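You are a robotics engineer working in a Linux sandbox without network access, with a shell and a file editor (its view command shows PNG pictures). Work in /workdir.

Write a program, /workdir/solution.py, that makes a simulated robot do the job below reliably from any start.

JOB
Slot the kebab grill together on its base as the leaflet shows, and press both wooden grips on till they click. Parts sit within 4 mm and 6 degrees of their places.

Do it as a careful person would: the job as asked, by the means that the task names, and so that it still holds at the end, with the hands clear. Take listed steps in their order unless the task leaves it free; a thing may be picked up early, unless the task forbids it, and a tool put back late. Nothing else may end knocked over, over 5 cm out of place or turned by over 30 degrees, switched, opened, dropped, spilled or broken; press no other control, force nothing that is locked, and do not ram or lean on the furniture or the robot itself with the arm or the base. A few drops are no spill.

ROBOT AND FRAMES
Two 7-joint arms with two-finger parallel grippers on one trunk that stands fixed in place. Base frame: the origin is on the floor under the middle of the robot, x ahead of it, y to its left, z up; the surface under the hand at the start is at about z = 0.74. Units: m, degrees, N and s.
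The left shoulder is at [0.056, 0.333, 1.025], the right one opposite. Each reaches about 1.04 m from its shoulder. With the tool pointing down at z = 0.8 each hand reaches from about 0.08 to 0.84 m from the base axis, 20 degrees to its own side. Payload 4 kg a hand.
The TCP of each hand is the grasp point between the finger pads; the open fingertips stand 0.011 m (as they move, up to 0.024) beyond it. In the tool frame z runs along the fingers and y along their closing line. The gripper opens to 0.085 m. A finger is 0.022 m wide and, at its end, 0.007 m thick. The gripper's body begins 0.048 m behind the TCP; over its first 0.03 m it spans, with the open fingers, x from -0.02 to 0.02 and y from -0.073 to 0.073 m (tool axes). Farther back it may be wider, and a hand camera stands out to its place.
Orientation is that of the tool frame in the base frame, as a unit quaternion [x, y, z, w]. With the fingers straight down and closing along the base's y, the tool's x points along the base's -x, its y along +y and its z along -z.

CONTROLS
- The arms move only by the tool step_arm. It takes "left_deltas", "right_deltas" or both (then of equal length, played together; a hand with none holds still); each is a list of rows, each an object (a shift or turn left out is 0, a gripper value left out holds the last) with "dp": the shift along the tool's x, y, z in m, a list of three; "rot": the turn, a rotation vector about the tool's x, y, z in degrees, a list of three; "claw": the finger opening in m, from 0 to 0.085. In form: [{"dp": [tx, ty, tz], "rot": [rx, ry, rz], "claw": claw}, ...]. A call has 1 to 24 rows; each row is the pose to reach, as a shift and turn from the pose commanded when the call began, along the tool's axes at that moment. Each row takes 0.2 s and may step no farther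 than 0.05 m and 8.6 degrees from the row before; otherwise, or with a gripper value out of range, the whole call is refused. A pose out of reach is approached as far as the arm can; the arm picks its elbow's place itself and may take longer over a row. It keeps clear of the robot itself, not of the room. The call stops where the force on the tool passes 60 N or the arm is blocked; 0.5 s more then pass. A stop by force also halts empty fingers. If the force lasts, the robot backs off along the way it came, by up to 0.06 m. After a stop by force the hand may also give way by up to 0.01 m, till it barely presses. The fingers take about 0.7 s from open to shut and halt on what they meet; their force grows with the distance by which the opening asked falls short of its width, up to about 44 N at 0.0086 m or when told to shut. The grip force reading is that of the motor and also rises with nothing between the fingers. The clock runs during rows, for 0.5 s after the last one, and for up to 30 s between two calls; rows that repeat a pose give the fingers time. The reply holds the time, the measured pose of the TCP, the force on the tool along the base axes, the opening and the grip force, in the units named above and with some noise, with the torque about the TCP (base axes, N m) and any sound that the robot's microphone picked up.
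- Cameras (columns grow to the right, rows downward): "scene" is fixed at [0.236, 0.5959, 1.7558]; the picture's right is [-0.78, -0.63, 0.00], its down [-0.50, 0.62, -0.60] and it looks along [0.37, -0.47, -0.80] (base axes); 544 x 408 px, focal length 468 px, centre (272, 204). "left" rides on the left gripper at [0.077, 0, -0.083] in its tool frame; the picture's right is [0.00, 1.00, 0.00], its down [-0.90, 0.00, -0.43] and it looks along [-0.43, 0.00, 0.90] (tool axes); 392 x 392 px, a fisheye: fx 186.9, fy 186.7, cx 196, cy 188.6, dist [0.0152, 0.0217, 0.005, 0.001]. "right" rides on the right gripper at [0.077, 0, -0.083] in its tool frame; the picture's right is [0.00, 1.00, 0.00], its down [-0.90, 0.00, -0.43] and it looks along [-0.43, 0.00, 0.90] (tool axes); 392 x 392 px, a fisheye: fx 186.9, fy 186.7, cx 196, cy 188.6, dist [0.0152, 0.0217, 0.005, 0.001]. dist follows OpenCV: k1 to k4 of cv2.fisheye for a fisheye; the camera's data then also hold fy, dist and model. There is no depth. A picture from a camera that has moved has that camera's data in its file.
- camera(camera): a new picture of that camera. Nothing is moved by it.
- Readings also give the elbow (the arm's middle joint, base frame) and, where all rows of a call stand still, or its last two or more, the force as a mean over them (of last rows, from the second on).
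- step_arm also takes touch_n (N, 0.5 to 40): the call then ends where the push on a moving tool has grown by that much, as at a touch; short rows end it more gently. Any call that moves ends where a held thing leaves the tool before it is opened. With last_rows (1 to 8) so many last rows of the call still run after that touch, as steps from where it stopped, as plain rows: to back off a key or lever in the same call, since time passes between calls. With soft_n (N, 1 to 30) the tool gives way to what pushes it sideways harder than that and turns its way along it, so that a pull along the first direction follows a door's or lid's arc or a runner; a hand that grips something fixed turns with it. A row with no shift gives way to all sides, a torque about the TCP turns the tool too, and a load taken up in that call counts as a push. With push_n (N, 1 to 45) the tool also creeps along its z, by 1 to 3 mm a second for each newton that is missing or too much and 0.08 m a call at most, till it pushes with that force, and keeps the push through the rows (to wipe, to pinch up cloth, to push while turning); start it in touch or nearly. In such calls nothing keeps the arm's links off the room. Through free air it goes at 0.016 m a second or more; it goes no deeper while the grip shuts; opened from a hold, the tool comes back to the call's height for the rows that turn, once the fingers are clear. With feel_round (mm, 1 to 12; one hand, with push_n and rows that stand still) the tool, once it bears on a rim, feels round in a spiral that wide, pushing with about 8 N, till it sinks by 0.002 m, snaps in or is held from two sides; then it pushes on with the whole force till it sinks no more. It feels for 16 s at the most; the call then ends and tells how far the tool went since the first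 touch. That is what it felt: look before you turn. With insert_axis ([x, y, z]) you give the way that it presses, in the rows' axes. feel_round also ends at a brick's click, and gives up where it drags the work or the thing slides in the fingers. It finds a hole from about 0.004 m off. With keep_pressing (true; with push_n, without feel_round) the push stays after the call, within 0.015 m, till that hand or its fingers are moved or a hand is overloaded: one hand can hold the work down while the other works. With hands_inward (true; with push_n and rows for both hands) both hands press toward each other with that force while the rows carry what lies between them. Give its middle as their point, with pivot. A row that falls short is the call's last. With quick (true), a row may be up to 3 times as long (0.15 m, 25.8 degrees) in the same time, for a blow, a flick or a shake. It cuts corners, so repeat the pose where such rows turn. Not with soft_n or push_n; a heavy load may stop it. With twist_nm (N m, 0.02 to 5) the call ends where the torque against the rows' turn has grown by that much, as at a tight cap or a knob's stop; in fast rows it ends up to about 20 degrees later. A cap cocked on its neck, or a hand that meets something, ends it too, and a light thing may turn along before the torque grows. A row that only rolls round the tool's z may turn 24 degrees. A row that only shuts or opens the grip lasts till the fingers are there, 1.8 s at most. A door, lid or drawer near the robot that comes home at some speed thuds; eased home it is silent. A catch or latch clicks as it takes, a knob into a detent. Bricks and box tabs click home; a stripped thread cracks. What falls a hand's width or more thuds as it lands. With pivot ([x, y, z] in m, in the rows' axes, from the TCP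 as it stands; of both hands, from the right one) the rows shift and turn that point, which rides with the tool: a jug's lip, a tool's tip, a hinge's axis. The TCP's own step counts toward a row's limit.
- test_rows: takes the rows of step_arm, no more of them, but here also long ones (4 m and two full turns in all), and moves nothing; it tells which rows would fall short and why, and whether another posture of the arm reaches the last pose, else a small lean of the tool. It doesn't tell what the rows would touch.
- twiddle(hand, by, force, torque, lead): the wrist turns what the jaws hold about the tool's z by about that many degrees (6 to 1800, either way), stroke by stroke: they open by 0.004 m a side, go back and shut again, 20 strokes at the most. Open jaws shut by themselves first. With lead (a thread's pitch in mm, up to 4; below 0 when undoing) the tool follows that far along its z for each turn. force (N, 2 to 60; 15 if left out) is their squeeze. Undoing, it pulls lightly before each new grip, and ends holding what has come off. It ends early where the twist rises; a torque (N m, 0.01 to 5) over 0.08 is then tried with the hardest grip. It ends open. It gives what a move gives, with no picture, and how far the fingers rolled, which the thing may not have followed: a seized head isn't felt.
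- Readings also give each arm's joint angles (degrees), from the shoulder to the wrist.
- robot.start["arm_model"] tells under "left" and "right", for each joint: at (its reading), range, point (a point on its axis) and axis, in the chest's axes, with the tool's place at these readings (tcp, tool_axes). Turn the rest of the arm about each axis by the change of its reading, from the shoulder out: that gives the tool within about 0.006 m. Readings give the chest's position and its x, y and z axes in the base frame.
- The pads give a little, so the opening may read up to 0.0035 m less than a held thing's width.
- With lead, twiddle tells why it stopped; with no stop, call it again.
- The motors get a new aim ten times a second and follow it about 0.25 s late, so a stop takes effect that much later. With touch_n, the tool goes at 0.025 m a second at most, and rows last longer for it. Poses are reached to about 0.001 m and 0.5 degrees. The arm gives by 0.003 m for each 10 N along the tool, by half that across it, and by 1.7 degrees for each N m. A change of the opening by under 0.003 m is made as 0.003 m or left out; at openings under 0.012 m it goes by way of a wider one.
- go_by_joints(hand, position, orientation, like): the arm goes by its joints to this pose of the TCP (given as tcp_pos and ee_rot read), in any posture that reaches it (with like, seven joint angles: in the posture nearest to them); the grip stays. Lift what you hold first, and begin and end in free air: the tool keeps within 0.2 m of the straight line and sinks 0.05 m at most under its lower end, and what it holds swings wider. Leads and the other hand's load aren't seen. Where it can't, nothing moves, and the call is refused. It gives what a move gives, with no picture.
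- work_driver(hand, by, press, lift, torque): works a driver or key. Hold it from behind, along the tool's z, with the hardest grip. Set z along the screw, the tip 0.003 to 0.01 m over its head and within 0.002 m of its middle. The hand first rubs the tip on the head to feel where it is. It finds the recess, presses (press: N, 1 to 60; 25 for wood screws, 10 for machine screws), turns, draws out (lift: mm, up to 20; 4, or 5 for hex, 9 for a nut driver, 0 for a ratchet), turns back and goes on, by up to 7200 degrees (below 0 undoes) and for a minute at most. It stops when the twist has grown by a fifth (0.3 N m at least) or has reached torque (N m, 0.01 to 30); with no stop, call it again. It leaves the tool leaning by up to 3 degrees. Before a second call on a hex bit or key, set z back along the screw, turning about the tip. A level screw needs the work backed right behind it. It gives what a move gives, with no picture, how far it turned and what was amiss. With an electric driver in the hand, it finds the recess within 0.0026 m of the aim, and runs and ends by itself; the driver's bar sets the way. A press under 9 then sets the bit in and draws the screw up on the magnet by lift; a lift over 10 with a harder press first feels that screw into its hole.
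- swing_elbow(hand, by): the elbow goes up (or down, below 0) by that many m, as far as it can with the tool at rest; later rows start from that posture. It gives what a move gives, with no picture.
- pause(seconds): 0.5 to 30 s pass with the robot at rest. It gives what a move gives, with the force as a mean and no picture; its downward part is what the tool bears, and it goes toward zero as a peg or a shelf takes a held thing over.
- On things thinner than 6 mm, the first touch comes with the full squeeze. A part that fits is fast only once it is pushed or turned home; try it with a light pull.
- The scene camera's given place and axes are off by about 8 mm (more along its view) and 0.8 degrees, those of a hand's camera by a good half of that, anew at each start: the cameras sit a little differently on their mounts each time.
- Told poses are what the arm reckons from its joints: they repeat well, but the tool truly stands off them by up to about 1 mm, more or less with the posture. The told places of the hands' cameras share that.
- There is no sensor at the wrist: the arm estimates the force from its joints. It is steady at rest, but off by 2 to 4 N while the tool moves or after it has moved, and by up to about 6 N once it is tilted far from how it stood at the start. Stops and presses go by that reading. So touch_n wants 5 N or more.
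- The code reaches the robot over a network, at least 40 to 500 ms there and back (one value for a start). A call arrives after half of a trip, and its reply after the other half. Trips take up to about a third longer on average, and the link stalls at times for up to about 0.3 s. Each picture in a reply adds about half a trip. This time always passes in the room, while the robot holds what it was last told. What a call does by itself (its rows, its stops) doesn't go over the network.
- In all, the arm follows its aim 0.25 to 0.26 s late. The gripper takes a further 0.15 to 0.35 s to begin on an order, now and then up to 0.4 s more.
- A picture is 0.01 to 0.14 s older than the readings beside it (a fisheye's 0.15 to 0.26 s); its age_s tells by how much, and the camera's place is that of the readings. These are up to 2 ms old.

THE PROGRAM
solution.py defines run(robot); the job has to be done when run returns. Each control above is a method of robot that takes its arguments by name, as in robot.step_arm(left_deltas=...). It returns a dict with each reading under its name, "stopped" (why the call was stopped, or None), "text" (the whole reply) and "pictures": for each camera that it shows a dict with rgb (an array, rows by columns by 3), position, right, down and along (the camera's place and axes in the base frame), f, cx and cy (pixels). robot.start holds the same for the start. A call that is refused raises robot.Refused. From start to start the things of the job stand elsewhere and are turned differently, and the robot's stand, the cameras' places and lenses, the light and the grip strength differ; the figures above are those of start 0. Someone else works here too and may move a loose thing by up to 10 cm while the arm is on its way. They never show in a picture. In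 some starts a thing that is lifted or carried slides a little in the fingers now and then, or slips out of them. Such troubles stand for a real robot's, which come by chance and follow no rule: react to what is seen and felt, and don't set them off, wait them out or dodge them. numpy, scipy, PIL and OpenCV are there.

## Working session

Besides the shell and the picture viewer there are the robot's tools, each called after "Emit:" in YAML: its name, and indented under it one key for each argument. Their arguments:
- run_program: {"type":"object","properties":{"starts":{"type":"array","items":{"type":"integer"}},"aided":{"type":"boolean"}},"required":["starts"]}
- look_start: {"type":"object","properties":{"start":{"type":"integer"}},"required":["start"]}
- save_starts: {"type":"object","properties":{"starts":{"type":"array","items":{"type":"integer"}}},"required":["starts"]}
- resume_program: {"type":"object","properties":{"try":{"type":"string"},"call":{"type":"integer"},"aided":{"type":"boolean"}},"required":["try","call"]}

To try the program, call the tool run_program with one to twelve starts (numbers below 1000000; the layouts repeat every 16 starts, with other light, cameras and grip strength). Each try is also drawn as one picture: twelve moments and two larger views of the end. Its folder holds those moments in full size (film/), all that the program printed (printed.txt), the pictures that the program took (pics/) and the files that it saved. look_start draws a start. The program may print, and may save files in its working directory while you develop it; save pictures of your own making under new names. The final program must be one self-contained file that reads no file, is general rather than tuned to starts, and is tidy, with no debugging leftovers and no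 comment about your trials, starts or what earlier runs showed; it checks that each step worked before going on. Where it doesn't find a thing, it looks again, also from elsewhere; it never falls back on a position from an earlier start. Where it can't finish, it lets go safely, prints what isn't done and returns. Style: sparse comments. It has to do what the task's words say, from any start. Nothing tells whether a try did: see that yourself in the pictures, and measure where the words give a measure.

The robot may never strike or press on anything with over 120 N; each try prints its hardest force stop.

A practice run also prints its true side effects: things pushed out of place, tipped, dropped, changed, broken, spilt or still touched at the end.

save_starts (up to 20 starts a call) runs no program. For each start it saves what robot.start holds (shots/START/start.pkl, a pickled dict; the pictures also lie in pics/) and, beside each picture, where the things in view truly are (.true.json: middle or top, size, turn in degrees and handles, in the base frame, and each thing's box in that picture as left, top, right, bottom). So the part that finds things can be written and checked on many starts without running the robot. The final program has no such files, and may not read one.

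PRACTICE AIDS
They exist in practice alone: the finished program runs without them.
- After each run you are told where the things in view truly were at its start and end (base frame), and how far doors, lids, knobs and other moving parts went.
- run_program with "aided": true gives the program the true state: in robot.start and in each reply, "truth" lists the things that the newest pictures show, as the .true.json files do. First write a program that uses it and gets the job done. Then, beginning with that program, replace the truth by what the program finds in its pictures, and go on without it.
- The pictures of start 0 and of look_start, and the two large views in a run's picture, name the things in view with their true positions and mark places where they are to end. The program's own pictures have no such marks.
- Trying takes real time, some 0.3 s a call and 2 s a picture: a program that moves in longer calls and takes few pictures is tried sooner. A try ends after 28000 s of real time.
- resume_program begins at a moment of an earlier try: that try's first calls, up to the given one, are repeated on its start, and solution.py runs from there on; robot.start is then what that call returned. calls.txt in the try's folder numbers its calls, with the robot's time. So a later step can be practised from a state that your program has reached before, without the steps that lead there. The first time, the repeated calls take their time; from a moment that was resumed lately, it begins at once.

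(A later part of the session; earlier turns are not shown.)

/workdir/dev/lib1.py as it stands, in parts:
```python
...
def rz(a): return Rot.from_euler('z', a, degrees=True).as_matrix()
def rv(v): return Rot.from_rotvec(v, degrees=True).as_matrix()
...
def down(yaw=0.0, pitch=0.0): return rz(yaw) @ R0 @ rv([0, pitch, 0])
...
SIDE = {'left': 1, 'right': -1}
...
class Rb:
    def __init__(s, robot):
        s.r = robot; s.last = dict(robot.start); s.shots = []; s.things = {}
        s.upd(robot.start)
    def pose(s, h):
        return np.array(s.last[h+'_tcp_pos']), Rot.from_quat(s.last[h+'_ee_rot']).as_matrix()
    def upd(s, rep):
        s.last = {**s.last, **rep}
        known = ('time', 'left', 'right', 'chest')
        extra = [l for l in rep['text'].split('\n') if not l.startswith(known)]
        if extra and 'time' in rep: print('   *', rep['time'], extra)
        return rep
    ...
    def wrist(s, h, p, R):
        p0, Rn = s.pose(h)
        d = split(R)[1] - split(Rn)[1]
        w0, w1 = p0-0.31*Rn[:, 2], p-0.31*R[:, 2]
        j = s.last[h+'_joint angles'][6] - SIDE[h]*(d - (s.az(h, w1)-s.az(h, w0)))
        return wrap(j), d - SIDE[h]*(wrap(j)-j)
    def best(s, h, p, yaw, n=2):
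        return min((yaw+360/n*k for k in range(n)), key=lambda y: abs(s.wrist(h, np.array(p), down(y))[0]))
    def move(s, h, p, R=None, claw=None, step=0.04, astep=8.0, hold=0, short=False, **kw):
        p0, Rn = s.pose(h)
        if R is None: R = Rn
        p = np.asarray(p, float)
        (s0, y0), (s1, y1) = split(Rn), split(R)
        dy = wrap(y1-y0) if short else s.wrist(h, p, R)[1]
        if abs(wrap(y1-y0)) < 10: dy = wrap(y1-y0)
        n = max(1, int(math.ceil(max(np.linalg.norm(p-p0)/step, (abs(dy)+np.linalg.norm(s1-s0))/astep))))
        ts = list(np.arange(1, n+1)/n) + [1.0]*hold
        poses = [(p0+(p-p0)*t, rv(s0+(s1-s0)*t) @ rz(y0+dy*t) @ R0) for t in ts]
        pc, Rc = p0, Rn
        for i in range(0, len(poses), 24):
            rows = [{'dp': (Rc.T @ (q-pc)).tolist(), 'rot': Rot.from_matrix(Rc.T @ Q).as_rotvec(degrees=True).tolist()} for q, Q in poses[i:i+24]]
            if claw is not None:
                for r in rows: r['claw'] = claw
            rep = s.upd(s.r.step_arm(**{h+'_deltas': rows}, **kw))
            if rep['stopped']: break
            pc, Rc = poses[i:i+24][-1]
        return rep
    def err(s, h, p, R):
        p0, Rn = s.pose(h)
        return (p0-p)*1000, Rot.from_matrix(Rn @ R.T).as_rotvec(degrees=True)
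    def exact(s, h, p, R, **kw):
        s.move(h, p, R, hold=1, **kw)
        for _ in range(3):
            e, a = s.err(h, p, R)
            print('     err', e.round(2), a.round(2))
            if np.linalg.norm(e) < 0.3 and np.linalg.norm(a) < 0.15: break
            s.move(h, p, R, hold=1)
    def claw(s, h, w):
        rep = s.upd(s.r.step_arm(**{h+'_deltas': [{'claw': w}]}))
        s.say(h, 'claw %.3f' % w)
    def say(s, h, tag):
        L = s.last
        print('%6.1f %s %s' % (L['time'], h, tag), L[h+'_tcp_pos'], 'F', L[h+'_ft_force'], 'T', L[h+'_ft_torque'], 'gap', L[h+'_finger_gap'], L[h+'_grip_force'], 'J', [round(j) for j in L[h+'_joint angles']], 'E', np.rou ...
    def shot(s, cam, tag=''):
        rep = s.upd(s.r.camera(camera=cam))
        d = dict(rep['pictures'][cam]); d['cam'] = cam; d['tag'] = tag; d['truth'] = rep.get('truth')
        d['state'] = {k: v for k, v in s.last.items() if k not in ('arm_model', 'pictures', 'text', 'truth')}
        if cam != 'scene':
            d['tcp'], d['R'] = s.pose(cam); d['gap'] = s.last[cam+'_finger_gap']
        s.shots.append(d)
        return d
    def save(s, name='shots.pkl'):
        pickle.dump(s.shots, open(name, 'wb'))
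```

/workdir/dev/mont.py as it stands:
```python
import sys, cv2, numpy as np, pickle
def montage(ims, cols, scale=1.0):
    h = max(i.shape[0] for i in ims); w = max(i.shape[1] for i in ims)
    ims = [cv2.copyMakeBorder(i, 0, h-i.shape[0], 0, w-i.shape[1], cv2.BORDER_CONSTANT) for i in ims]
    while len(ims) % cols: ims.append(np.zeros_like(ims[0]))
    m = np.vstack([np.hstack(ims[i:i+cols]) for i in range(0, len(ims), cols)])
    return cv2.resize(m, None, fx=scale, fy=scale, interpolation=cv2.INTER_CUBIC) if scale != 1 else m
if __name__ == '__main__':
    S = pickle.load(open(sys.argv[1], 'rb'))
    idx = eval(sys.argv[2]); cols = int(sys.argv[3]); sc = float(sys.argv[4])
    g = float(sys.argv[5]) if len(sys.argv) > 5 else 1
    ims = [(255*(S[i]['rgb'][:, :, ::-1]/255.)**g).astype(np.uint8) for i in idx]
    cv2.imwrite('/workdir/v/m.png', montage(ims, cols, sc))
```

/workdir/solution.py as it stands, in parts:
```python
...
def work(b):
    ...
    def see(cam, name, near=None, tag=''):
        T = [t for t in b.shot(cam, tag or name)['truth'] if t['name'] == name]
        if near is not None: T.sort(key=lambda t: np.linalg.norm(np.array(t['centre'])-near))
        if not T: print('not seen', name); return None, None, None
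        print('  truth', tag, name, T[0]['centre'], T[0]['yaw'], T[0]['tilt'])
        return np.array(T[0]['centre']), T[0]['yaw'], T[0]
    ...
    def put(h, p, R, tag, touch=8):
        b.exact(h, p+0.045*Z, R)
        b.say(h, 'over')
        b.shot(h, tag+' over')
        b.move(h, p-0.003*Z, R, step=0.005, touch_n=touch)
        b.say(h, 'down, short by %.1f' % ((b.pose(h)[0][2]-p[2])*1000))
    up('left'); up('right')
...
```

View /workdir/v/m.png

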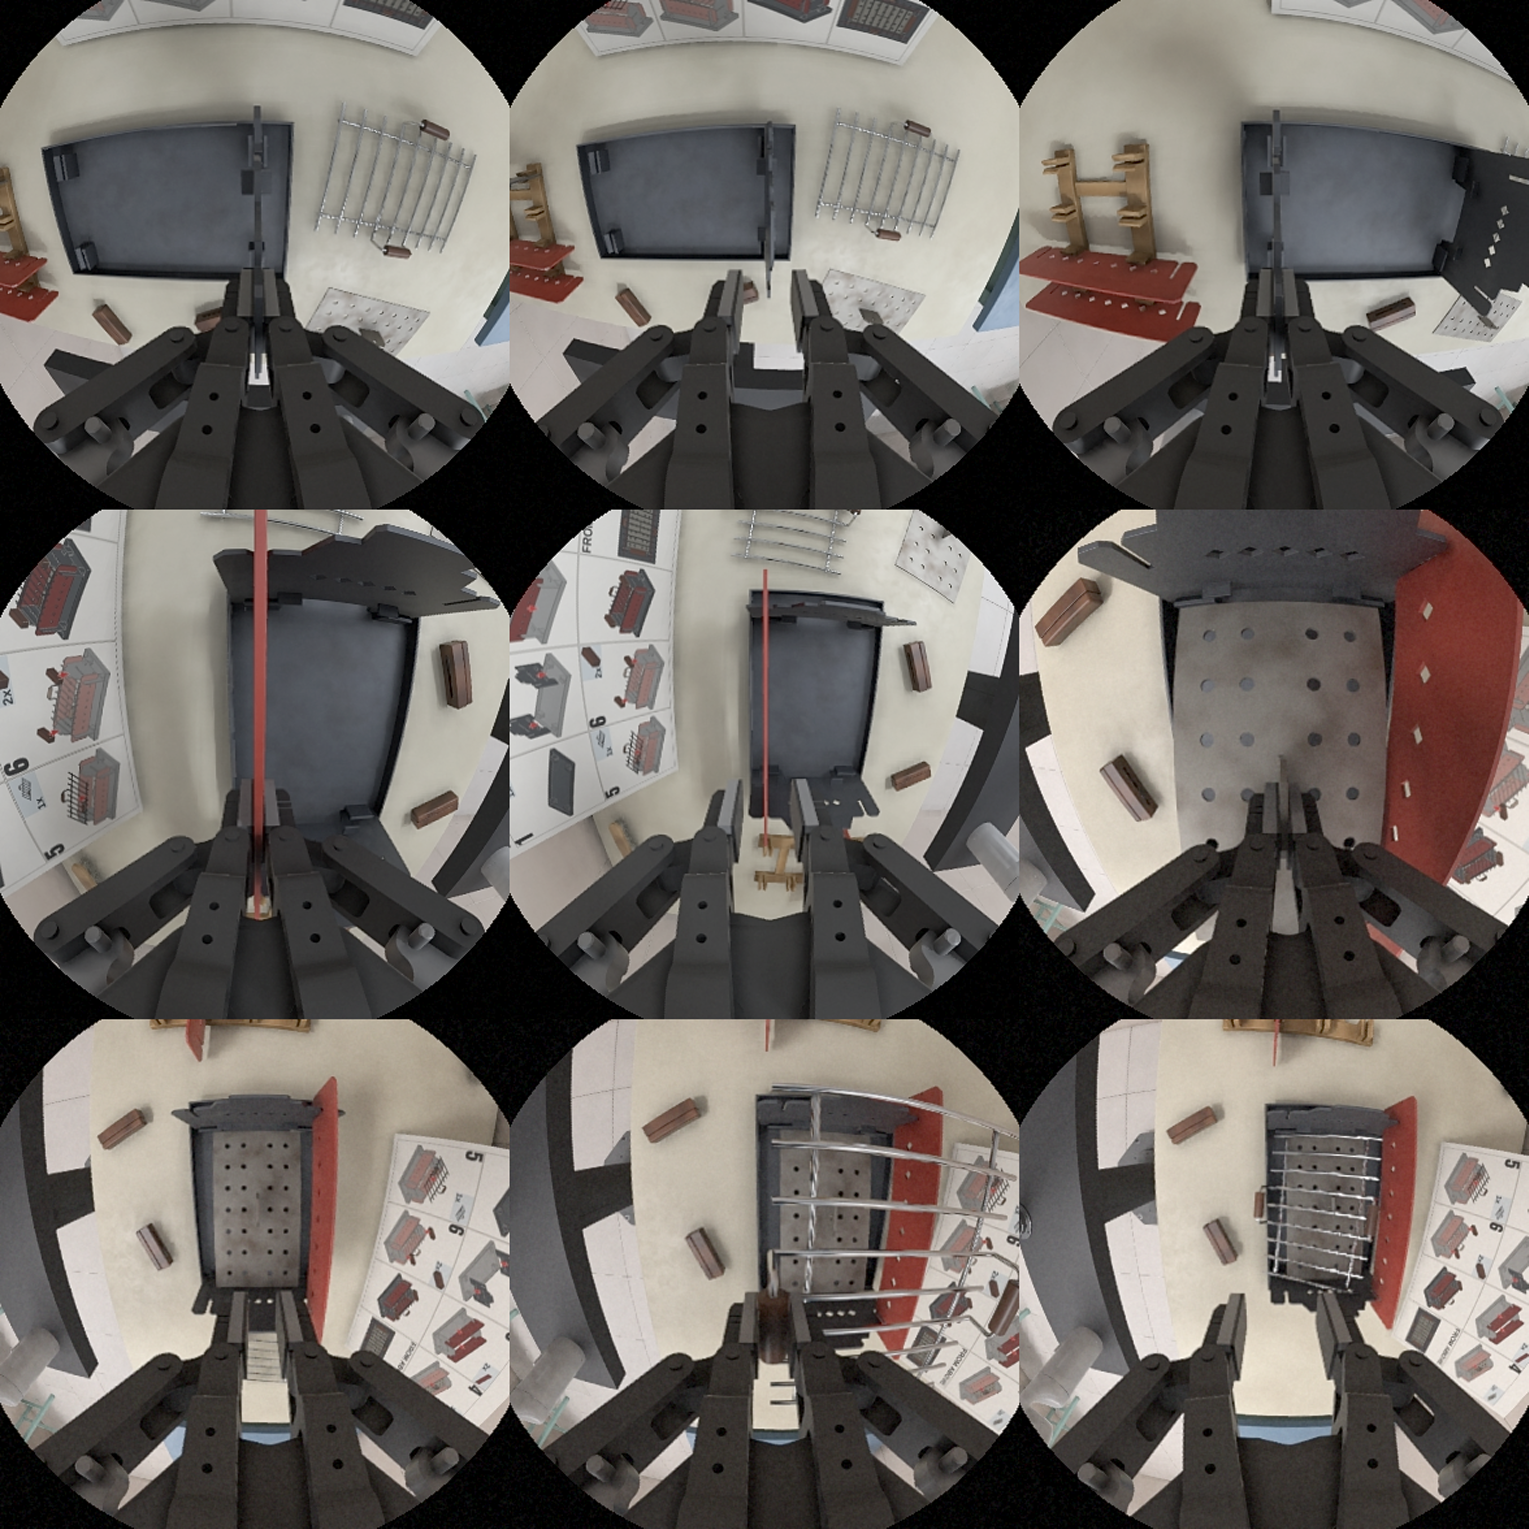

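```bash
cd /workdir; python3 - <<'EOF'
import pickle, cv2, numpy as np, sys
sys.path.insert(0,'dev')
from mont import montage
S=pickle.load(open('runs/005_start14/shots.pkl','rb'))
def c(i,x0,y0,w=160,h=160,g=0.55,s=4):
    return cv2.resize((255*(S[i]['rgb'][y0:y0+h,x0:x0+w,::-1]/255.)**g).astype(np.uint8),None,fx=s,fy=s,interpolation=cv2.INTER_CUBIC)
cv2.imwrite('v/m.png',montage([c(27,120,0),c(15,180,0),c(28,120,55),c(36,180,130)],2))
for i in (27,28,33,34): print(i,[(t['name'],t['centre'],t['yaw'],t['tilt'],t['foot_top_z']) for t in S[i]['truth'] if 'plate' in t['name']])
EOF
```

```text
27 [('grill end plate', [0.622, -0.065, 0.827], 95.0, 2, [0.752, 0.902]), ('grill end plate', [0.602, 0.164, 0.827], -85.0, 2, [0.752, 0.902]), ('grill side plate', [0.678, 0.057, 0.862], 96.0, 4, [0.812, 0.912]), ('grill side plate', [0.518, 0.389, 0.792], -90.0, 0, [0.752, 0.832]), ('charcoal plate', [0.61, 0.049, 0.859], -85.0, 22, [0.798, 0.92])]
28 [('grill end plate', [0.622, -0.065, 0.827], 95.0, 2, [0.752, 0.902]), ('grill end plate', [0.602, 0.164, 0.827], -85.0, 2, [0.752, 0.902]), ('grill side plate', [0.678, 0.057, 0.862], 96.0, 4, [0.812, 0.912]), ('grill side plate', [0.518, 0.389, 0.792], -90.0, 0, [0.752, 0.832]), ('charcoal plate', [0.612, 0.048, 0.795], -85.0, 12, [0.752, 0.838])]
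33 [('grill end plate', [0.622, -0.065, 0.827], 95.0, 2, [0.752, 0.902]), ('grill end plate', [0.602, 0.164, 0.827], -85.0, 2, [0.752, 0.902]), ('grill side plate', [0.678, 0.057, 0.862], 96.0, 4, [0.812, 0.912]), ('grill side plate', [0.518, 0.389, 0.792], -90.0, 0, [0.752, 0.832]), ('charcoal plate', [0.612, 0.048, 0.795], -85.0, 12, [0.752, 0.838])]
34 [('grill end plate', [0.622, -0.065, 0.827], 95.0, 2, [0.752, 0.902]), ('grill end plate', [0.602, 0.164, 0.827], -85.0, 2, [0.752, 0.902]), ('grill side plate', [0.678, 0.057, 0.862], 96.0, 4, [0.812, 0.912]), ('grill side plate', [0.518, 0.389, 0.792], -90.0, 0, [0.752, 0.832]), ('charcoal plate', [0.612, 0.048, 0.795], -85.0, 12, [0.752, 0.838])]
```

View /workdir/v/m.png

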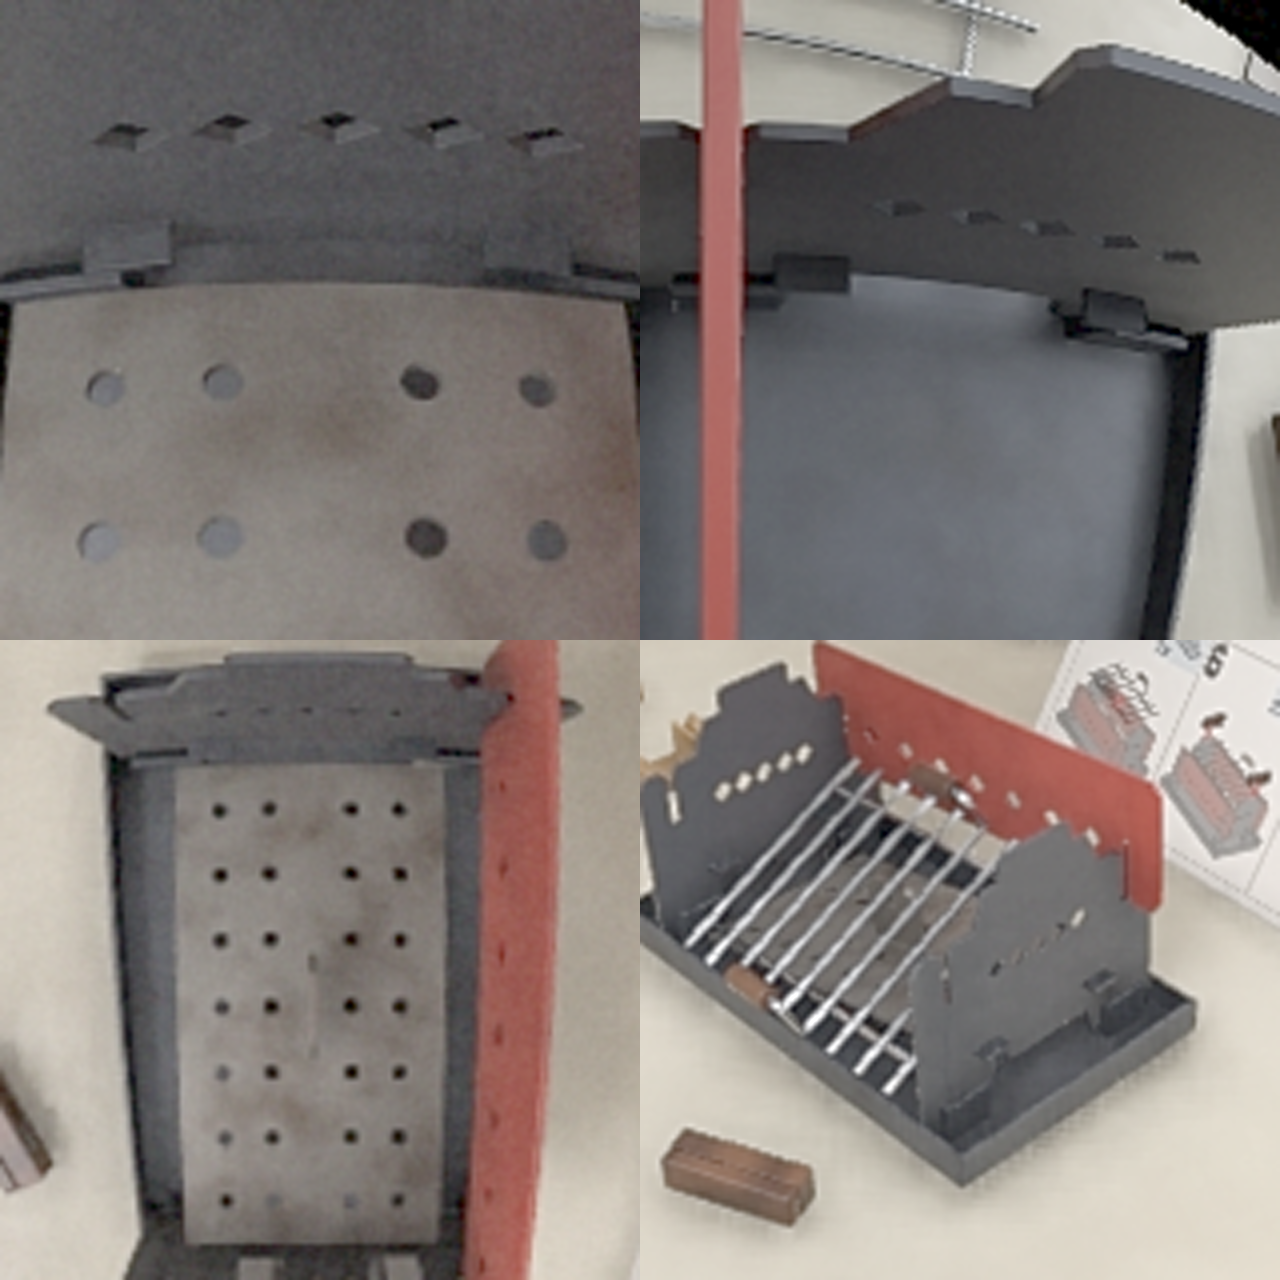

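```bash
cd /workdir; cat > dev/e3.py <<'EOF'
def run(robot):
    b = Rb(robot); h = 'left'
    b.move('right', [0.45, -0.35, 1.05], down(-90))
    p = np.array([0.6, 0.1, 0.98]); R = down(90)
    b.move(h, p, R)
    cmd = [p.copy(), R.copy()]
    def go(q, n=1, hold=0, **kw):
        d = R.T @ (q-cmd[0])
        rows = [{'dp': (d*min(i, n)/n).tolist()} for i in range(1, n+1+hold)]
        b.upd(robot.step_arm(left_deltas=rows, **kw)); cmd[0] = q.copy()
        show('go %s n%d h%d' % (((q-p)*1000).round(1), n, hold))
    def show(t):
        e, a = b.err(h, cmd[0], R); print('%5.1f' % b.last['time'], t.ljust(36), e.round(2), a.round(2), b.last['left_ft_force'])
    def wait(s):
        b.upd(robot.pause(seconds=s)); show('pause %.1f' % s)
    show('start'); wait(0.5); wait(0.5); wait(2)
    for d in ([0.03, 0, 0], [0, 0.03, 0], [0, 0, 0.05], [0, 0, -0.03]):
        go(p+d, 2); wait(0.5); go(p, 2); wait(0.5); wait(1)
    for ax in range(3):
        for k in (1, 2, 3, 2, 1, 0, -1, 0):
            go(p+np.eye(3)[ax]*k*0.0004)
    for k in range(1, 8): go(p-[0, 0, 0.005*k], 2)
    go(p, 3); wait(1)
    for t in (3, 4, 5, 6):
        go(p-[0, 0, 0.06], 12, touch_n=t); cmd[0] = b.pose(h)[0]; go(p, 3, 2)
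EOF
cat dev/lib1.py dev/e3.py > solution.py
```

```text
(no output)
```

Emit:
run_program:
  starts: [14]

```text
start 14: the program ran to its end; ended at 79 s after 66 calls; force stops 0; side effects: none; picture: runs/006_start14/film.png
truly, at the start (base frame, m): grill base middle [0.611, 0.047, 0.758], turned -85.0 degrees; grill end plate middle [0.582, 0.39, 0.827], turned 0.0 degrees; grill end plate middle [0.646, 0.39, 0.827], turned 0.0 degrees; grill side plate middle [0.454, 0.39, 0.792], turned -90.0 degrees; grill side plate middle [0.518, 0.39, 0.792], turned -90.0 degrees; charcoal plate middle [0.427, -0.275, 0.761], turned -103.0 degrees; wire grid middle [0.663, -0.25, 0.759], turned -94.0 degrees; wooden grip middle [0.449, -0.033, 0.751], turned -152.0 degrees; wooden grip middle [0.4, 0.156, 0.751], turned -62.0 degrees
truly, at the end (base frame, m): grill base middle [0.611, 0.047, 0.758], turned -85.0 degrees; grill end plate middle [0.582, 0.39, 0.827], turned 0.0 degrees; grill end plate middle [0.646, 0.39, 0.827], turned 0.0 degrees; grill side plate middle [0.454, 0.39, 0.792], turned -90.0 degrees; grill side plate middle [0.518, 0.39, 0.792], turned -90.0 degrees; charcoal plate middle [0.427, -0.275, 0.761], turned -103.0 degrees; wire grid middle [0.663, -0.25, 0.759], turned -94.0 degrees; wooden grip middle [0.449, -0.033, 0.751], turned -152.0 degrees; wooden grip middle [0.4, 0.156, 0.751], turned -62.0 degrees; leaflet middle [0.916, -0.022, 0.873], turned -89.0 degrees
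         [0.7 0.2 0.3] [0.   0.16 0.08] [0.6, -0.4, 0.0]
 45.0 go [0. 0. 0.] n1 h0                  [ 0.6 -0.2  0.2] [0.   0.16 0.08] [0.4, -0.4, -0.2]
 45.8 go [0.  0.  0.4] n1 h0               [ 0.6 -0.2 -0.1] [0.   0.16 0.08] [0.5, -0.3, -0.2]
 46.5 go [0.  0.  0.8] n1 h0               [ 0.6 -0.2 -0.5] [0.   0.16 0.08] [0.6, -0.5, 0.0]
 47.3 go [0.  0.  1.2] n1 h0               [0.2 0.1 0.5] [0.   0.16 0.08] [0.4, -0.3, 0.2]
 48.0 go [0.  0.  0.8] n1 h0               [ 0.   0.1 -0.6] [0.   0.16 0.08] [0.6, -0.3, 0.4]
 48.8 go [0.  0.  0.4] n1 h0               [ 0.   0.1 -0.1] [0.   0.16 0.08] [0.8, -0.2, 0.5]
 49.5 go [0. 0. 0.] n1 h0                  [0.  0.1 0.3] [0.   0.16 0.08] [0.6, -0.4, 0.4]
 50.3 go [ 0.   0.  -0.4] n1 h0            [ 0.3  0.  -0.2] [0.   0.16 0.08] [0.8, -0.2, 0.5]
 51.0 go [0. 0. 0.] n1 h0                  [ 0.3 -0.1 -0.6] [0.   0.16 0.08] [0.6, -0.3, 0.7]
 52.0 go [ 0.  0. -5.] n2 h0               [ 0.   0.  -0.4] [0.   0.16 0.08] [1.2, -0.8, 1.2]
 53.0 go [  0.   0. -10.] n2 h0            [ 0.  -0.5  0. ] [0.   0.16 0.08] [0.5, -0.8, 1.1]
 53.9 go [  0.   0. -15.] n2 h0            [-0.1 -0.1 -0.1] [0.   0.16 0.  ] [-0.1, -1.2, 0.5]
 54.9 go [  0.   0. -20.] n2 h0            [ 0.1 -0.1  0. ] [0.   0.16 0.08] [-0.4, -1.1, -0.1]
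 55.8 go [  0.   0. -25.] n2 h0            [ 0.1 -0.3  0.1] [0.   0.16 0.08] [-0.2, -0.6, 0.4]
 56.8 go [  0.   0. -30.] n2 h0            [-0.1 -0.1 -0.2] [0.   0.16 0.08] [0.0, -1.0, 1.2]
 57.8 go [  0.   0. -35.] n2 h0            [ 0.6  0.  -0.2] [0.   0.16 0.08] [-0.3, -1.0, 1.2]
 58.9 go [0. 0. 0.] n3 h0                  [0.4 0.3 0.6] [0.   0.16 0.08] [0.5, -1.0, -0.7]
 60.5 pause 1.0                            [ 0.2  0.2 -0.1] [0.   0.16 0.08] [0.6, -1.0, -0.7]
 63.4 go [  0.   0. -60.] n12 h0           [ 0.3  0.2 -0.3] [0.   0.16 0.08] [1.5, -1.2, 1.9]
 65.0 go [0. 0. 0.] n3 h2                  [-0.3 -0.2  0.1] [0.   0.16 0.08] [0.7, -1.0, 0.1]
 67.9 go [  0.   0. -60.] n12 h0           [-0.1 -0.6  0.1] [0.   0.16 0.08] [0.2, -0.1, 0.9]
 69.5 go [0. 0. 0.] n3 h2                  [-0.4  0.8  0.2] [0.   0.16 0.08] [-0.3, -0.3, 0.4]
 72.5 go [  0.   0. -60.] n12 h0           [0.4 0.7 0. ] [0.   0.16 0.08] [0.5, -1.0, 0.0]
 74.0 go [0. 0. 0.] n3 h2                  [-0.6 -0.5  0.5] [0.   0.16 0.08] [0.0, -0.2, 0.4]
 77.0 go [  0.   0. -60.] n12 h0           [-0.2 -0.2 -0.3] [0.   0.16 0.08] [-0.9, -0.4, 1.1]
 78.5 go [0. 0. 0.] n3 h2                  [-0.3 -0.4  0.3] [0.   0.16 0.08] [0.3, -0.3, 0.0]
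```

```bash
cd /workdir; cat runs/006*/printed.txt | cut -c1-130 | head -62
```

```text
  5.9 start                                [ 0.9  0.4 -0.4] [0.   0.32 0.32] [-0.9, 0.3, -0.4]
  7.0 pause 0.5                            [0.4 0.2 0. ] [-0.16  0.32  0.16] [-1.0, 0.6, -0.1]
  8.0 pause 0.5                            [ 0.4  0.2 -0.1] [-0.16  0.32  0.16] [-1.0, 0.6, -0.2]
 10.6 pause 2.0                            [0.4 0.2 0. ] [-0.16  0.32  0.16] [-0.8, 0.7, 0.1]
 11.6 go [30.  0.  0.] n2 h0               [ 0.1 -0.5 -1.2] [-0.08  0.57  0.16] [0.6, -0.2, -0.1]
 12.6 pause 0.5                            [ 0.1 -0.3 -0.5] [-0.16  0.32  0.16] [0.9, 0.1, -0.4]
 13.6 go [0. 0. 0.] n2 h0                  [ 0.   1.  -0.3] [0.08 0.08 0.08] [-0.1, -1.0, 0.8]
 14.6 pause 0.5                            [0.1 0.7 0. ] [0.   0.16 0.08] [0.1, -1.2, 0.8]
 16.2 pause 1.0                            [0.1 0.7 0.1] [0.   0.16 0.08] [0.0, -1.5, 0.9]
 17.1 go [ 0. 30.  0.] n2 h0               [-0.4 -0.4  0.2] [-0.08  0.24  0.  ] [-0.6, -1.5, 0.7]
 18.2 pause 0.5                            [-0.2 -0.3 -0.1] [0.   0.16 0.16] [-0.6, -1.3, 0.9]
 19.2 go [0. 0. 0.] n2 h0                  [ 0.2  0.1 -0.8] [0.08 0.24 0.08] [0.9, -0.6, 1.2]
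 20.2 pause 0.5                            [ 0.2  0.  -0.1] [0.   0.16 0.08] [0.7, -0.5, 0.6]
 21.8 pause 1.0                            [ 0.2  0.  -0.1] [0.   0.16 0.08] [0.9, -0.8, 0.5]
 22.7 go [ 0.  0. 50.] n2 h0               [-0.3  0.4 -0.1] [0.   0.16 0.08] [-1.1, -1.1, 0.0]
 23.8 pause 0.5                            [-0.5 -0.1 -0.1] [0.   0.16 0.08] [-1.2, -1.5, 0.3]
 24.8 go [0. 0. 0.] n2 h0                  [-0.3  0.5 -0.2] [0.08 0.24 0.08] [0.4, -0.9, 1.4]
 25.8 pause 0.5                            [-0.4  0.1  0.3] [0.   0.16 0.08] [0.4, -0.7, 0.9]
 27.4 pause 1.0                            [-0.4  0.1  0.2] [0.   0.16 0.08] [-0.2, -0.9, 1.2]
 28.3 go [  0.   0. -30.] n2 h0            [0.5 0.1 0.4] [0.   0.16 0.08] [-0.4, -0.2, 0.7]
 29.4 pause 0.5                            [0.5 0.1 0.4] [0.   0.16 0.08] [-0.4, -0.3, 0.6]
 30.3 go [0. 0. 0.] n2 h0                  [-0.1 -0.2 -0.2] [0.   0.16 0.08] [1.7, -0.2, -0.7]
 31.4 pause 0.5                            [ 0.1  0.1 -0.2] [0.   0.16 0.08] [1.6, -0.4, -0.1]
 32.9 pause 1.0                            [ 0.1  0.1 -0.1] [0.   0.16 0.08] [1.9, -0.6, -0.1]
 33.7 go [0.4 0.  0. ] n1 h0               [-0.3  0.1 -0.1] [0.   0.16 0.08] [1.5, -0.5, -0.2]
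 34.4 go [0.8 0.  0. ] n1 h0               [0.9 0.2 0. ] [0.   0.16 0.08] [1.2, -0.5, 0.0]
 35.2 go [1.2 0.  0. ] n1 h0               [0.3 0.2 0. ] [0.   0.16 0.08] [0.9, -0.5, 0.3]
 35.9 go [0.8 0.  0. ] n1 h0               [0.8 0.2 0.1] [0.   0.16 0.08] [1.1, -0.3, 0.1]
 36.7 go [0.4 0.  0. ] n1 h0               [-0.4  0.2  0. ] [0.   0.16 0.08] [1.3, 0.0, -0.3]
 37.5 go [0. 0. 0.] n1 h0                  [ 0.2  0.1 -0.1] [0.   0.16 0.08] [1.5, -0.1, -0.1]
 38.2 go [-0.4  0.   0. ] n1 h0            [ 0.5  0.1 -0.1] [0.   0.16 0.08] [1.6, -0.1, 0.1]
 39.0 go [0. 0. 0.] n1 h0                  [ 0.1  0.1 -0.1] [0.   0.16 0.08] [1.5, 0.1, -0.1]
 39.7 go [0.  0.4 0. ] n1 h0               [ 0.1 -0.3 -0.1] [0.   0.16 0.08] [1.5, 0.0, -0.3]
 40.5 go [0.  0.8 0. ] n1 h0               [0.9 0.4 0.3] [0.   0.16 0.08] [1.3, -0.3, -0.4]
 41.2 go [0.  1.2 0. ] n1 h0               [-0.3  0.3 -0.3] [0.   0.16 0.08] [1.4, -0.2, 0.0]
 42.0 go [0.  0.8 0. ] n1 h0               [-0.2  0.6 -0.2] [0.   0.16 0.08] [1.5, -0.4, 0.1]
 42.7 go [0.  0.4 0. ] n1 h0               [-0.3 -0.1  0.1] [0.   0.16 0.08] [1.2, -0.8, -0.2]
 43.5 go [0. 0. 0.] n1 h0                  [-0.2  0.4  0.2] [0.   0.16 0.08] [1.2, -0.5, 0.2]
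 44.2 go [ 0.  -0.4  0. ] n1 h0            [0.7 0.2 0.3] [0.   0.16 0.08] [0.6, -0.4, 0.0]
 45.0 go [0. 0. 0.] n1 h0                  [ 0.6 -0.2  0.2] [0.   0.16 0.08] [0.4, -0.4, -0.2]
 45.8 go [0.  0.  0.4] n1 h0               [ 0.6 -0.2 -0.1] [0.   0.16 0.08] [0.5, -0.3, -0.2]
 46.5 go [0.  0.  0.8] n1 h0               [ 0.6 -0.2 -0.5] [0.   0.16 0.08] [0.6, -0.5, 0.0]
 47.3 go [0.  0.  1.2] n1 h0               [0.2 0.1 0.5] [0.   0.16 0.08] [0.4, -0.3, 0.2]
 48.0 go [0.  0.  0.8] n1 h0               [ 0.   0.1 -0.6] [0.   0.16 0.08] [0.6, -0.3, 0.4]
 48.8 go [0.  0.  0.4] n1 h0               [ 0.   0.1 -0.1] [0.   0.16 0.08] [0.8, -0.2, 0.5]
 49.5 go [0. 0. 0.] n1 h0                  [0.  0.1 0.3] [0.   0.16 0.08] [0.6, -0.4, 0.4]
 50.3 go [ 0.   0.  -0.4] n1 h0            [ 0.3  0.  -0.2] [0.   0.16 0.08] [0.8, -0.2, 0.5]
 51.0 go [0. 0. 0.] n1 h0                  [ 0.3 -0.1 -0.6] [0.   0.16 0.08] [0.6, -0.3, 0.7]
 52.0 go [ 0.  0. -5.] n2 h0               [ 0.   0.  -0.4] [0.   0.16 0.08] [1.2, -0.8, 1.2]
 53.0 go [  0.   0. -10.] n2 h0            [ 0.  -0.5  0. ] [0.   0.16 0.08] [0.5, -0.8, 1.1]
 53.9 go [  0.   0. -15.] n2 h0            [-0.1 -0.1 -0.1] [0.   0.16 0.  ] [-0.1, -1.2, 0.5]
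 54.9 go [  0.   0. -20.] n2 h0            [ 0.1 -0.1  0. ] [0.   0.16 0.08] [-0.4, -1.1, -0.1]
 55.8 go [  0.   0. -25.] n2 h0            [ 0.1 -0.3  0.1] [0.   0.16 0.08] [-0.2, -0.6, 0.4]
 56.8 go [  0.   0. -30.] n2 h0            [-0.1 -0.1 -0.2] [0.   0.16 0.08] [0.0, -1.0, 1.2]
 57.8 go [  0.   0. -35.] n2 h0            [ 0.6  0.  -0.2] [0.   0.16 0.08] [-0.3, -1.0, 1.2]
 58.9 go [0. 0. 0.] n3 h0                  [0.4 0.3 0.6] [0.   0.16 0.08] [0.5, -1.0, -0.7]
 60.5 pause 1.0                            [ 0.2  0.2 -0.1] [0.   0.16 0.08] [0.6, -1.0, -0.7]
 63.4 go [  0.   0. -60.] n12 h0           [ 0.3  0.2 -0.3] [0.   0.16 0.08] [1.5, -1.2, 1.9]
 65.0 go [0. 0. 0.] n3 h2                  [-0.3 -0.2  0.1] [0.   0.16 0.08] [0.7, -1.0, 0.1]
 67.9 go [  0.   0. -60.] n12 h0           [-0.1 -0.6  0.1] [0.   0.16 0.08] [0.2, -0.1, 0.9]
 69.5 go [0. 0. 0.] n3 h2                  [-0.4  0.8  0.2] [0.   0.16 0.08] [-0.3, -0.3, 0.4]
 72.5 go [  0.   0. -60.] n12 h0           [0.4 0.7 0. ] [0.   0.16 0.08] [0.5, -1.0, 0.0]
```

```bash
cd /workdir; python3 - <<'EOF'
s=open('dev/lib1.py').read()
s=s.replace("s.shots = []; s.things = {}\n        s.upd(robot.start)","s.shots = []; s.things = {}\n        s.upd(robot.start); s.cmd = {h: s.pose(h) for h in SIDE}")
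s=s.replace("        p0, Rn = s.pose(h)\n        if R is None","        p0, Rn = s.cmd[h]\n        if R is None")
s=s.replace("""            if rep['stopped']: break
            pc, Rc = poses[i:i+24][-1]
        return rep""","""            if rep['stopped']:
                s.cmd[h] = s.pose(h); return rep
            pc, Rc = poses[i:i+24][-1]
        s.cmd[h] = (pc, Rc)
        if hold:
            e, a = s.err(h, pc, Rc)
            if np.linalg.norm(e) > 2: print('   ! off by', e, a)
            s.cmd[h] = (pc+0.3*e/1000, rv(0.3*a) @ Rc)
        return rep""")
i=s.index("    def exact"); j=s.index("    def claw")
s=s[:i]+"    def exact(s, h, p, R, **kw):\n        return s.move(h, p, R, hold=2, **kw)\n"+s[j:]
open('dev/lib1.py','w').write(s)
EOF
cat > dev/a2.py <<'EOF'
def run(robot):
    b = Rb(robot)
    try: work(b)
    finally: b.save()
class Lost(Exception): pass
def work(b):
    Z = np.array([0, 0, 1.0])
    def see(cam, name, near=None, tag=''):
        T = [t for t in b.shot(cam, tag or name)['truth'] if t['name'] == name]
        if near is not None: T.sort(key=lambda t: np.linalg.norm(np.array(t['centre'])-near))
        if not T: print('not seen', name); raise Lost
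        print('  truth', tag, name, T[0]['centre'], T[0]['yaw'], T[0]['tilt'])
        return np.array(T[0]['centre']), T[0]['yaw'], T[0]
    def at(p, z): return np.array([p[0], p[1], z])
    def up(h, z=1.05): b.move(h, at(b.cmd[h][0], z))
    def look(h, p, z=1.0, yaw=None):
        q = at(p, z); b.move(h, q, down(b.best(h, q, 90 if yaw is None else yaw)), claw=0.085, hold=2)
    def carry(h, p, R, **kw):
        rep = b.move(h, p, R, **kw)
        if b.last[h+'_finger_gap'] < 0.0012: b.say(h, 'LOST'); raise Lost
    def put(h, p, R, tag, over, touch):
        carry(h, p+over*Z, R, hold=2, step=0.03)
        b.say(h, 'over')
        see(h, tag, p, 'over')
        carry(h, p-0.003*Z, R, step=0.005, touch_n=touch)
        b.say(h, 'down, short by %.1f' % ((b.pose(h)[0][2]-p[2])*1000))
    def retry(f, h):
        for k in range(2):
            try: return f()
            except Lost:
                b.upd(b.r.pause(seconds=1)); up(h, 1.08); b.claw(h, 0.085)
                print([(t['name'], t['centre'], t['yaw'], t['tilt']) for t in b.shot(h, 'lost')['truth']]); b.shot('scene', 'lost')
    up('left'); up('right')
    b.move('right', [0.45, -0.35, 1.05], down(-90))
    look('left', [0.55, 0.3], 1.05)
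    T = b.shot('left')['truth']
    ends = sorted([t['centre'] for t in T if t['name'] == 'grill end plate'])
    sides = sorted([t['centre'] for t in T if t['name'] == 'grill side plate'])
    h = 'left'
    def plate(k, name, c):
        end = k < 2; half = 0.075 if end else 0.04
        look(h, c, 1.02)
        c, yaw, t = see(h, name, c)
        if t['tilt'] > 8: return
        R = down(b.best(h, c, yaw+(90 if end else 0)))
        g = c+(half-0.016)*Z
        b.exact(h, g+0.06*Z, R, claw=0.03); b.exact(h, g, R); b.claw(h, 0.0)
        carry(h, g+0.04*Z, R, step=0.01)
        carry(h, at(g, 1.06 if end else 0.99), R, step=0.03)
        B, by, _ = see(h, 'grill base')
        sg = 1 if k % 2 == 0 else -1
        tgt = at(B, 0.74)+rz(by) @ ([0.115*sg, 0, 0.012+0.15-0.016] if end else [0, 0.065*sg, 0.012+0.12-0.016])
        R = down(b.best(h, tgt, by+(90 if end else 0)))
        carry(h, at(tgt, 1.06 if end else 0.99), R, step=0.03)
        put(h, tgt, R, name, 0.04 if end else 0.09, 25)
        b.claw(h, 0.025); up(h, 1.03)
        see(h, name, tgt, 'placed')
    for k, (name, c) in enumerate([('grill end plate', e) for e in ends]+[('grill side plate', e) for e in sides]):
        retry(lambda: plate(k, name, c), h)
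    b.move('left', [0.4, 0.4, 1.05], down(90))
    h = 'right'
    def flat(name):
        look(h, [0.55, -0.3], 1.05)
        c, yaw, _ = see(h, name)
        look(h, c, 0.95, yaw)
        c, yaw, _ = see(h, name)
        if name == 'wire grid':
            if (rz(yaw) @ [0, 1, 0]) @ (c-[0.06, -0.33, 0]) > 0: yaw += 180
            off = np.array([0, 0.077, 0.0325+0.008]); zz = 0.132-0.0037
        else:
            off = np.array([0, 0, 0.036]); zz = 0.052
        g = at(c, 0.74)+rz(yaw) @ off
        R = down(b.best(h, g, yaw))
        b.exact(h, g+0.06*Z, R, claw=0.04); b.exact(h, g, R); b.claw(h, 0.0)
        carry(h, g+0.04*Z, R, step=0.01)
        carry(h, at(g, 0.98), R, step=0.03)
        B, by, _ = see(h, 'grill base')
        if name == 'wire grid' and (rz(by) @ [0, 1, 0]) @ (B-[0.06, -0.33, 0]) > 0: by += 180
        tgt = at(B, 0.74+zz)+rz(by) @ off
        R = down(b.best(h, tgt, by))
        carry(h, at(tgt, 0.98), R, step=0.03)
        put(h, tgt, R, name, 0.96-tgt[2], 10)
        b.claw(h, 0.014 if name == 'charcoal plate' else 0.035); up(h, 1.03)
        see(h, name, tgt, 'placed')
    for name in ('charcoal plate', 'wire grid'): retry(lambda: flat(name), h)
    F = np.array([0.55, -0.36, 0.74])
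    def grip(sg):
        look(h, [0.5, 0.0], 1.1)
        c = [t['centre'] for t in b.shot(h)['truth'] if t['name'] == 'wooden grip' and t['centre'][2] < 0.8]
        if not c: return
        look(h, c[0], 1.0)
        c, yaw, t = see(h, 'wooden grip', np.array(c[0]))
        if t['tilt'] > 45:
            ty = b.best(h, c, yaw+90); R = down(ty); g = at(c, 0.74+0.027)
            b.move(h, at(g, 1.0), R, claw=0.05); b.exact(h, g, R); b.claw(h, 0)
            carry(h, at(g, 0.97), R, step=0.03)
            R = down(ty+180-yaw)
            carry(h, at(F, 0.97), R, step=0.03); carry(h, at(F, g[2]+0.001), R, step=0.03, hold=1); b.claw(h, 0.085); up(h, 0.88)
            c, yaw, t = see(h, 'wooden grip', F)
            u = rz(yaw) @ [1, 0, 0]; R = down(yaw, 55)
            if R[:, 2] @ u > 0: R = down(yaw, -55)
            g = c+0.007*Z+0.006*u
            b.move(h, g-0.07*R[:, 2]+0.02*Z, R); b.shot(h, 'tilt'); b.exact(h, g, R); b.say(h, 'tilted'); b.shot('scene', 'tilt'); b.claw(h, 0.06)
            Q = rv(90*np.cross(u, Z)); g2 = at(c, 0.74+0.013+0.001)+Q @ (g-c)
            carry(h, g+0.03*Z, R); carry(h, g2+0.03*Z, Q @ R, astep=6); carry(h, g2, Q @ R, step=0.01, hold=1); b.say(h, 'stood'); b.shot('scene', 'stood')
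            b.claw(h, 0.085); b.move(h, g2-0.04*(Q @ R)[:, 2]+0.02*Z); look(h, c, 0.88, 180)
            c, yaw, t = see(h, 'wooden grip', c)
        R = down(b.best(h, c, yaw+90)); g = at(c, 0.74+0.028)
        b.move(h, at(g, 0.85), R, claw=0.05); b.exact(h, g, R); b.claw(h, 0)
        carry(h, at(g, 0.98), R, step=0.03)
        B, by, _ = see(h, 'grill base')
        tgt = at(B, 0.74)+rz(by) @ [0.115*sg, 0, 0.162+0.028]
        R = down(b.best(h, tgt, by+90))
        carry(h, at(tgt, 0.98), R, step=0.03, hold=2)
        E, _, _ = see(h, 'grill end plate', tgt, 'tongue')
        tgt[:2] += 2*(E[:2]-tgt[:2])
        carry(h, tgt+0.006*Z, R, hold=2); see(h, 'wooden grip', tgt, 'over')
        for k in range(1, 13):
            rep = b.move(h, tgt+(0.004-0.003*k)*Z, R, step=0.0015, touch_n=25); b.say(h, 'press %d' % k)
            if rep['stopped'] or b.last[h+'_ft_force'][2] > 45: break
        see(h, 'wooden grip', tgt, 'pressed')
        b.claw(h, 0.05); up(h, 0.96); b.claw(h, 0)
        see(h, 'wooden grip', tgt, 'free')
        b.move(h, at(tgt, 0.93), R, touch_n=8); b.say(h, 'touch')
        b.upd(b.r.step_arm(right_deltas=[{}]*15, push_n=45)); b.say(h, 'push'); b.cmd[h] = b.pose(h)
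        up(h, 1.0); see(h, 'wooden grip', tgt, 'done')
    for sg in (1, -1): retry(lambda: grip(sg), h)
    up(h, 1.1); b.shot('scene')
EOF
cat dev/lib1.py dev/a2.py > solution.py
```

```text
(no output)
```

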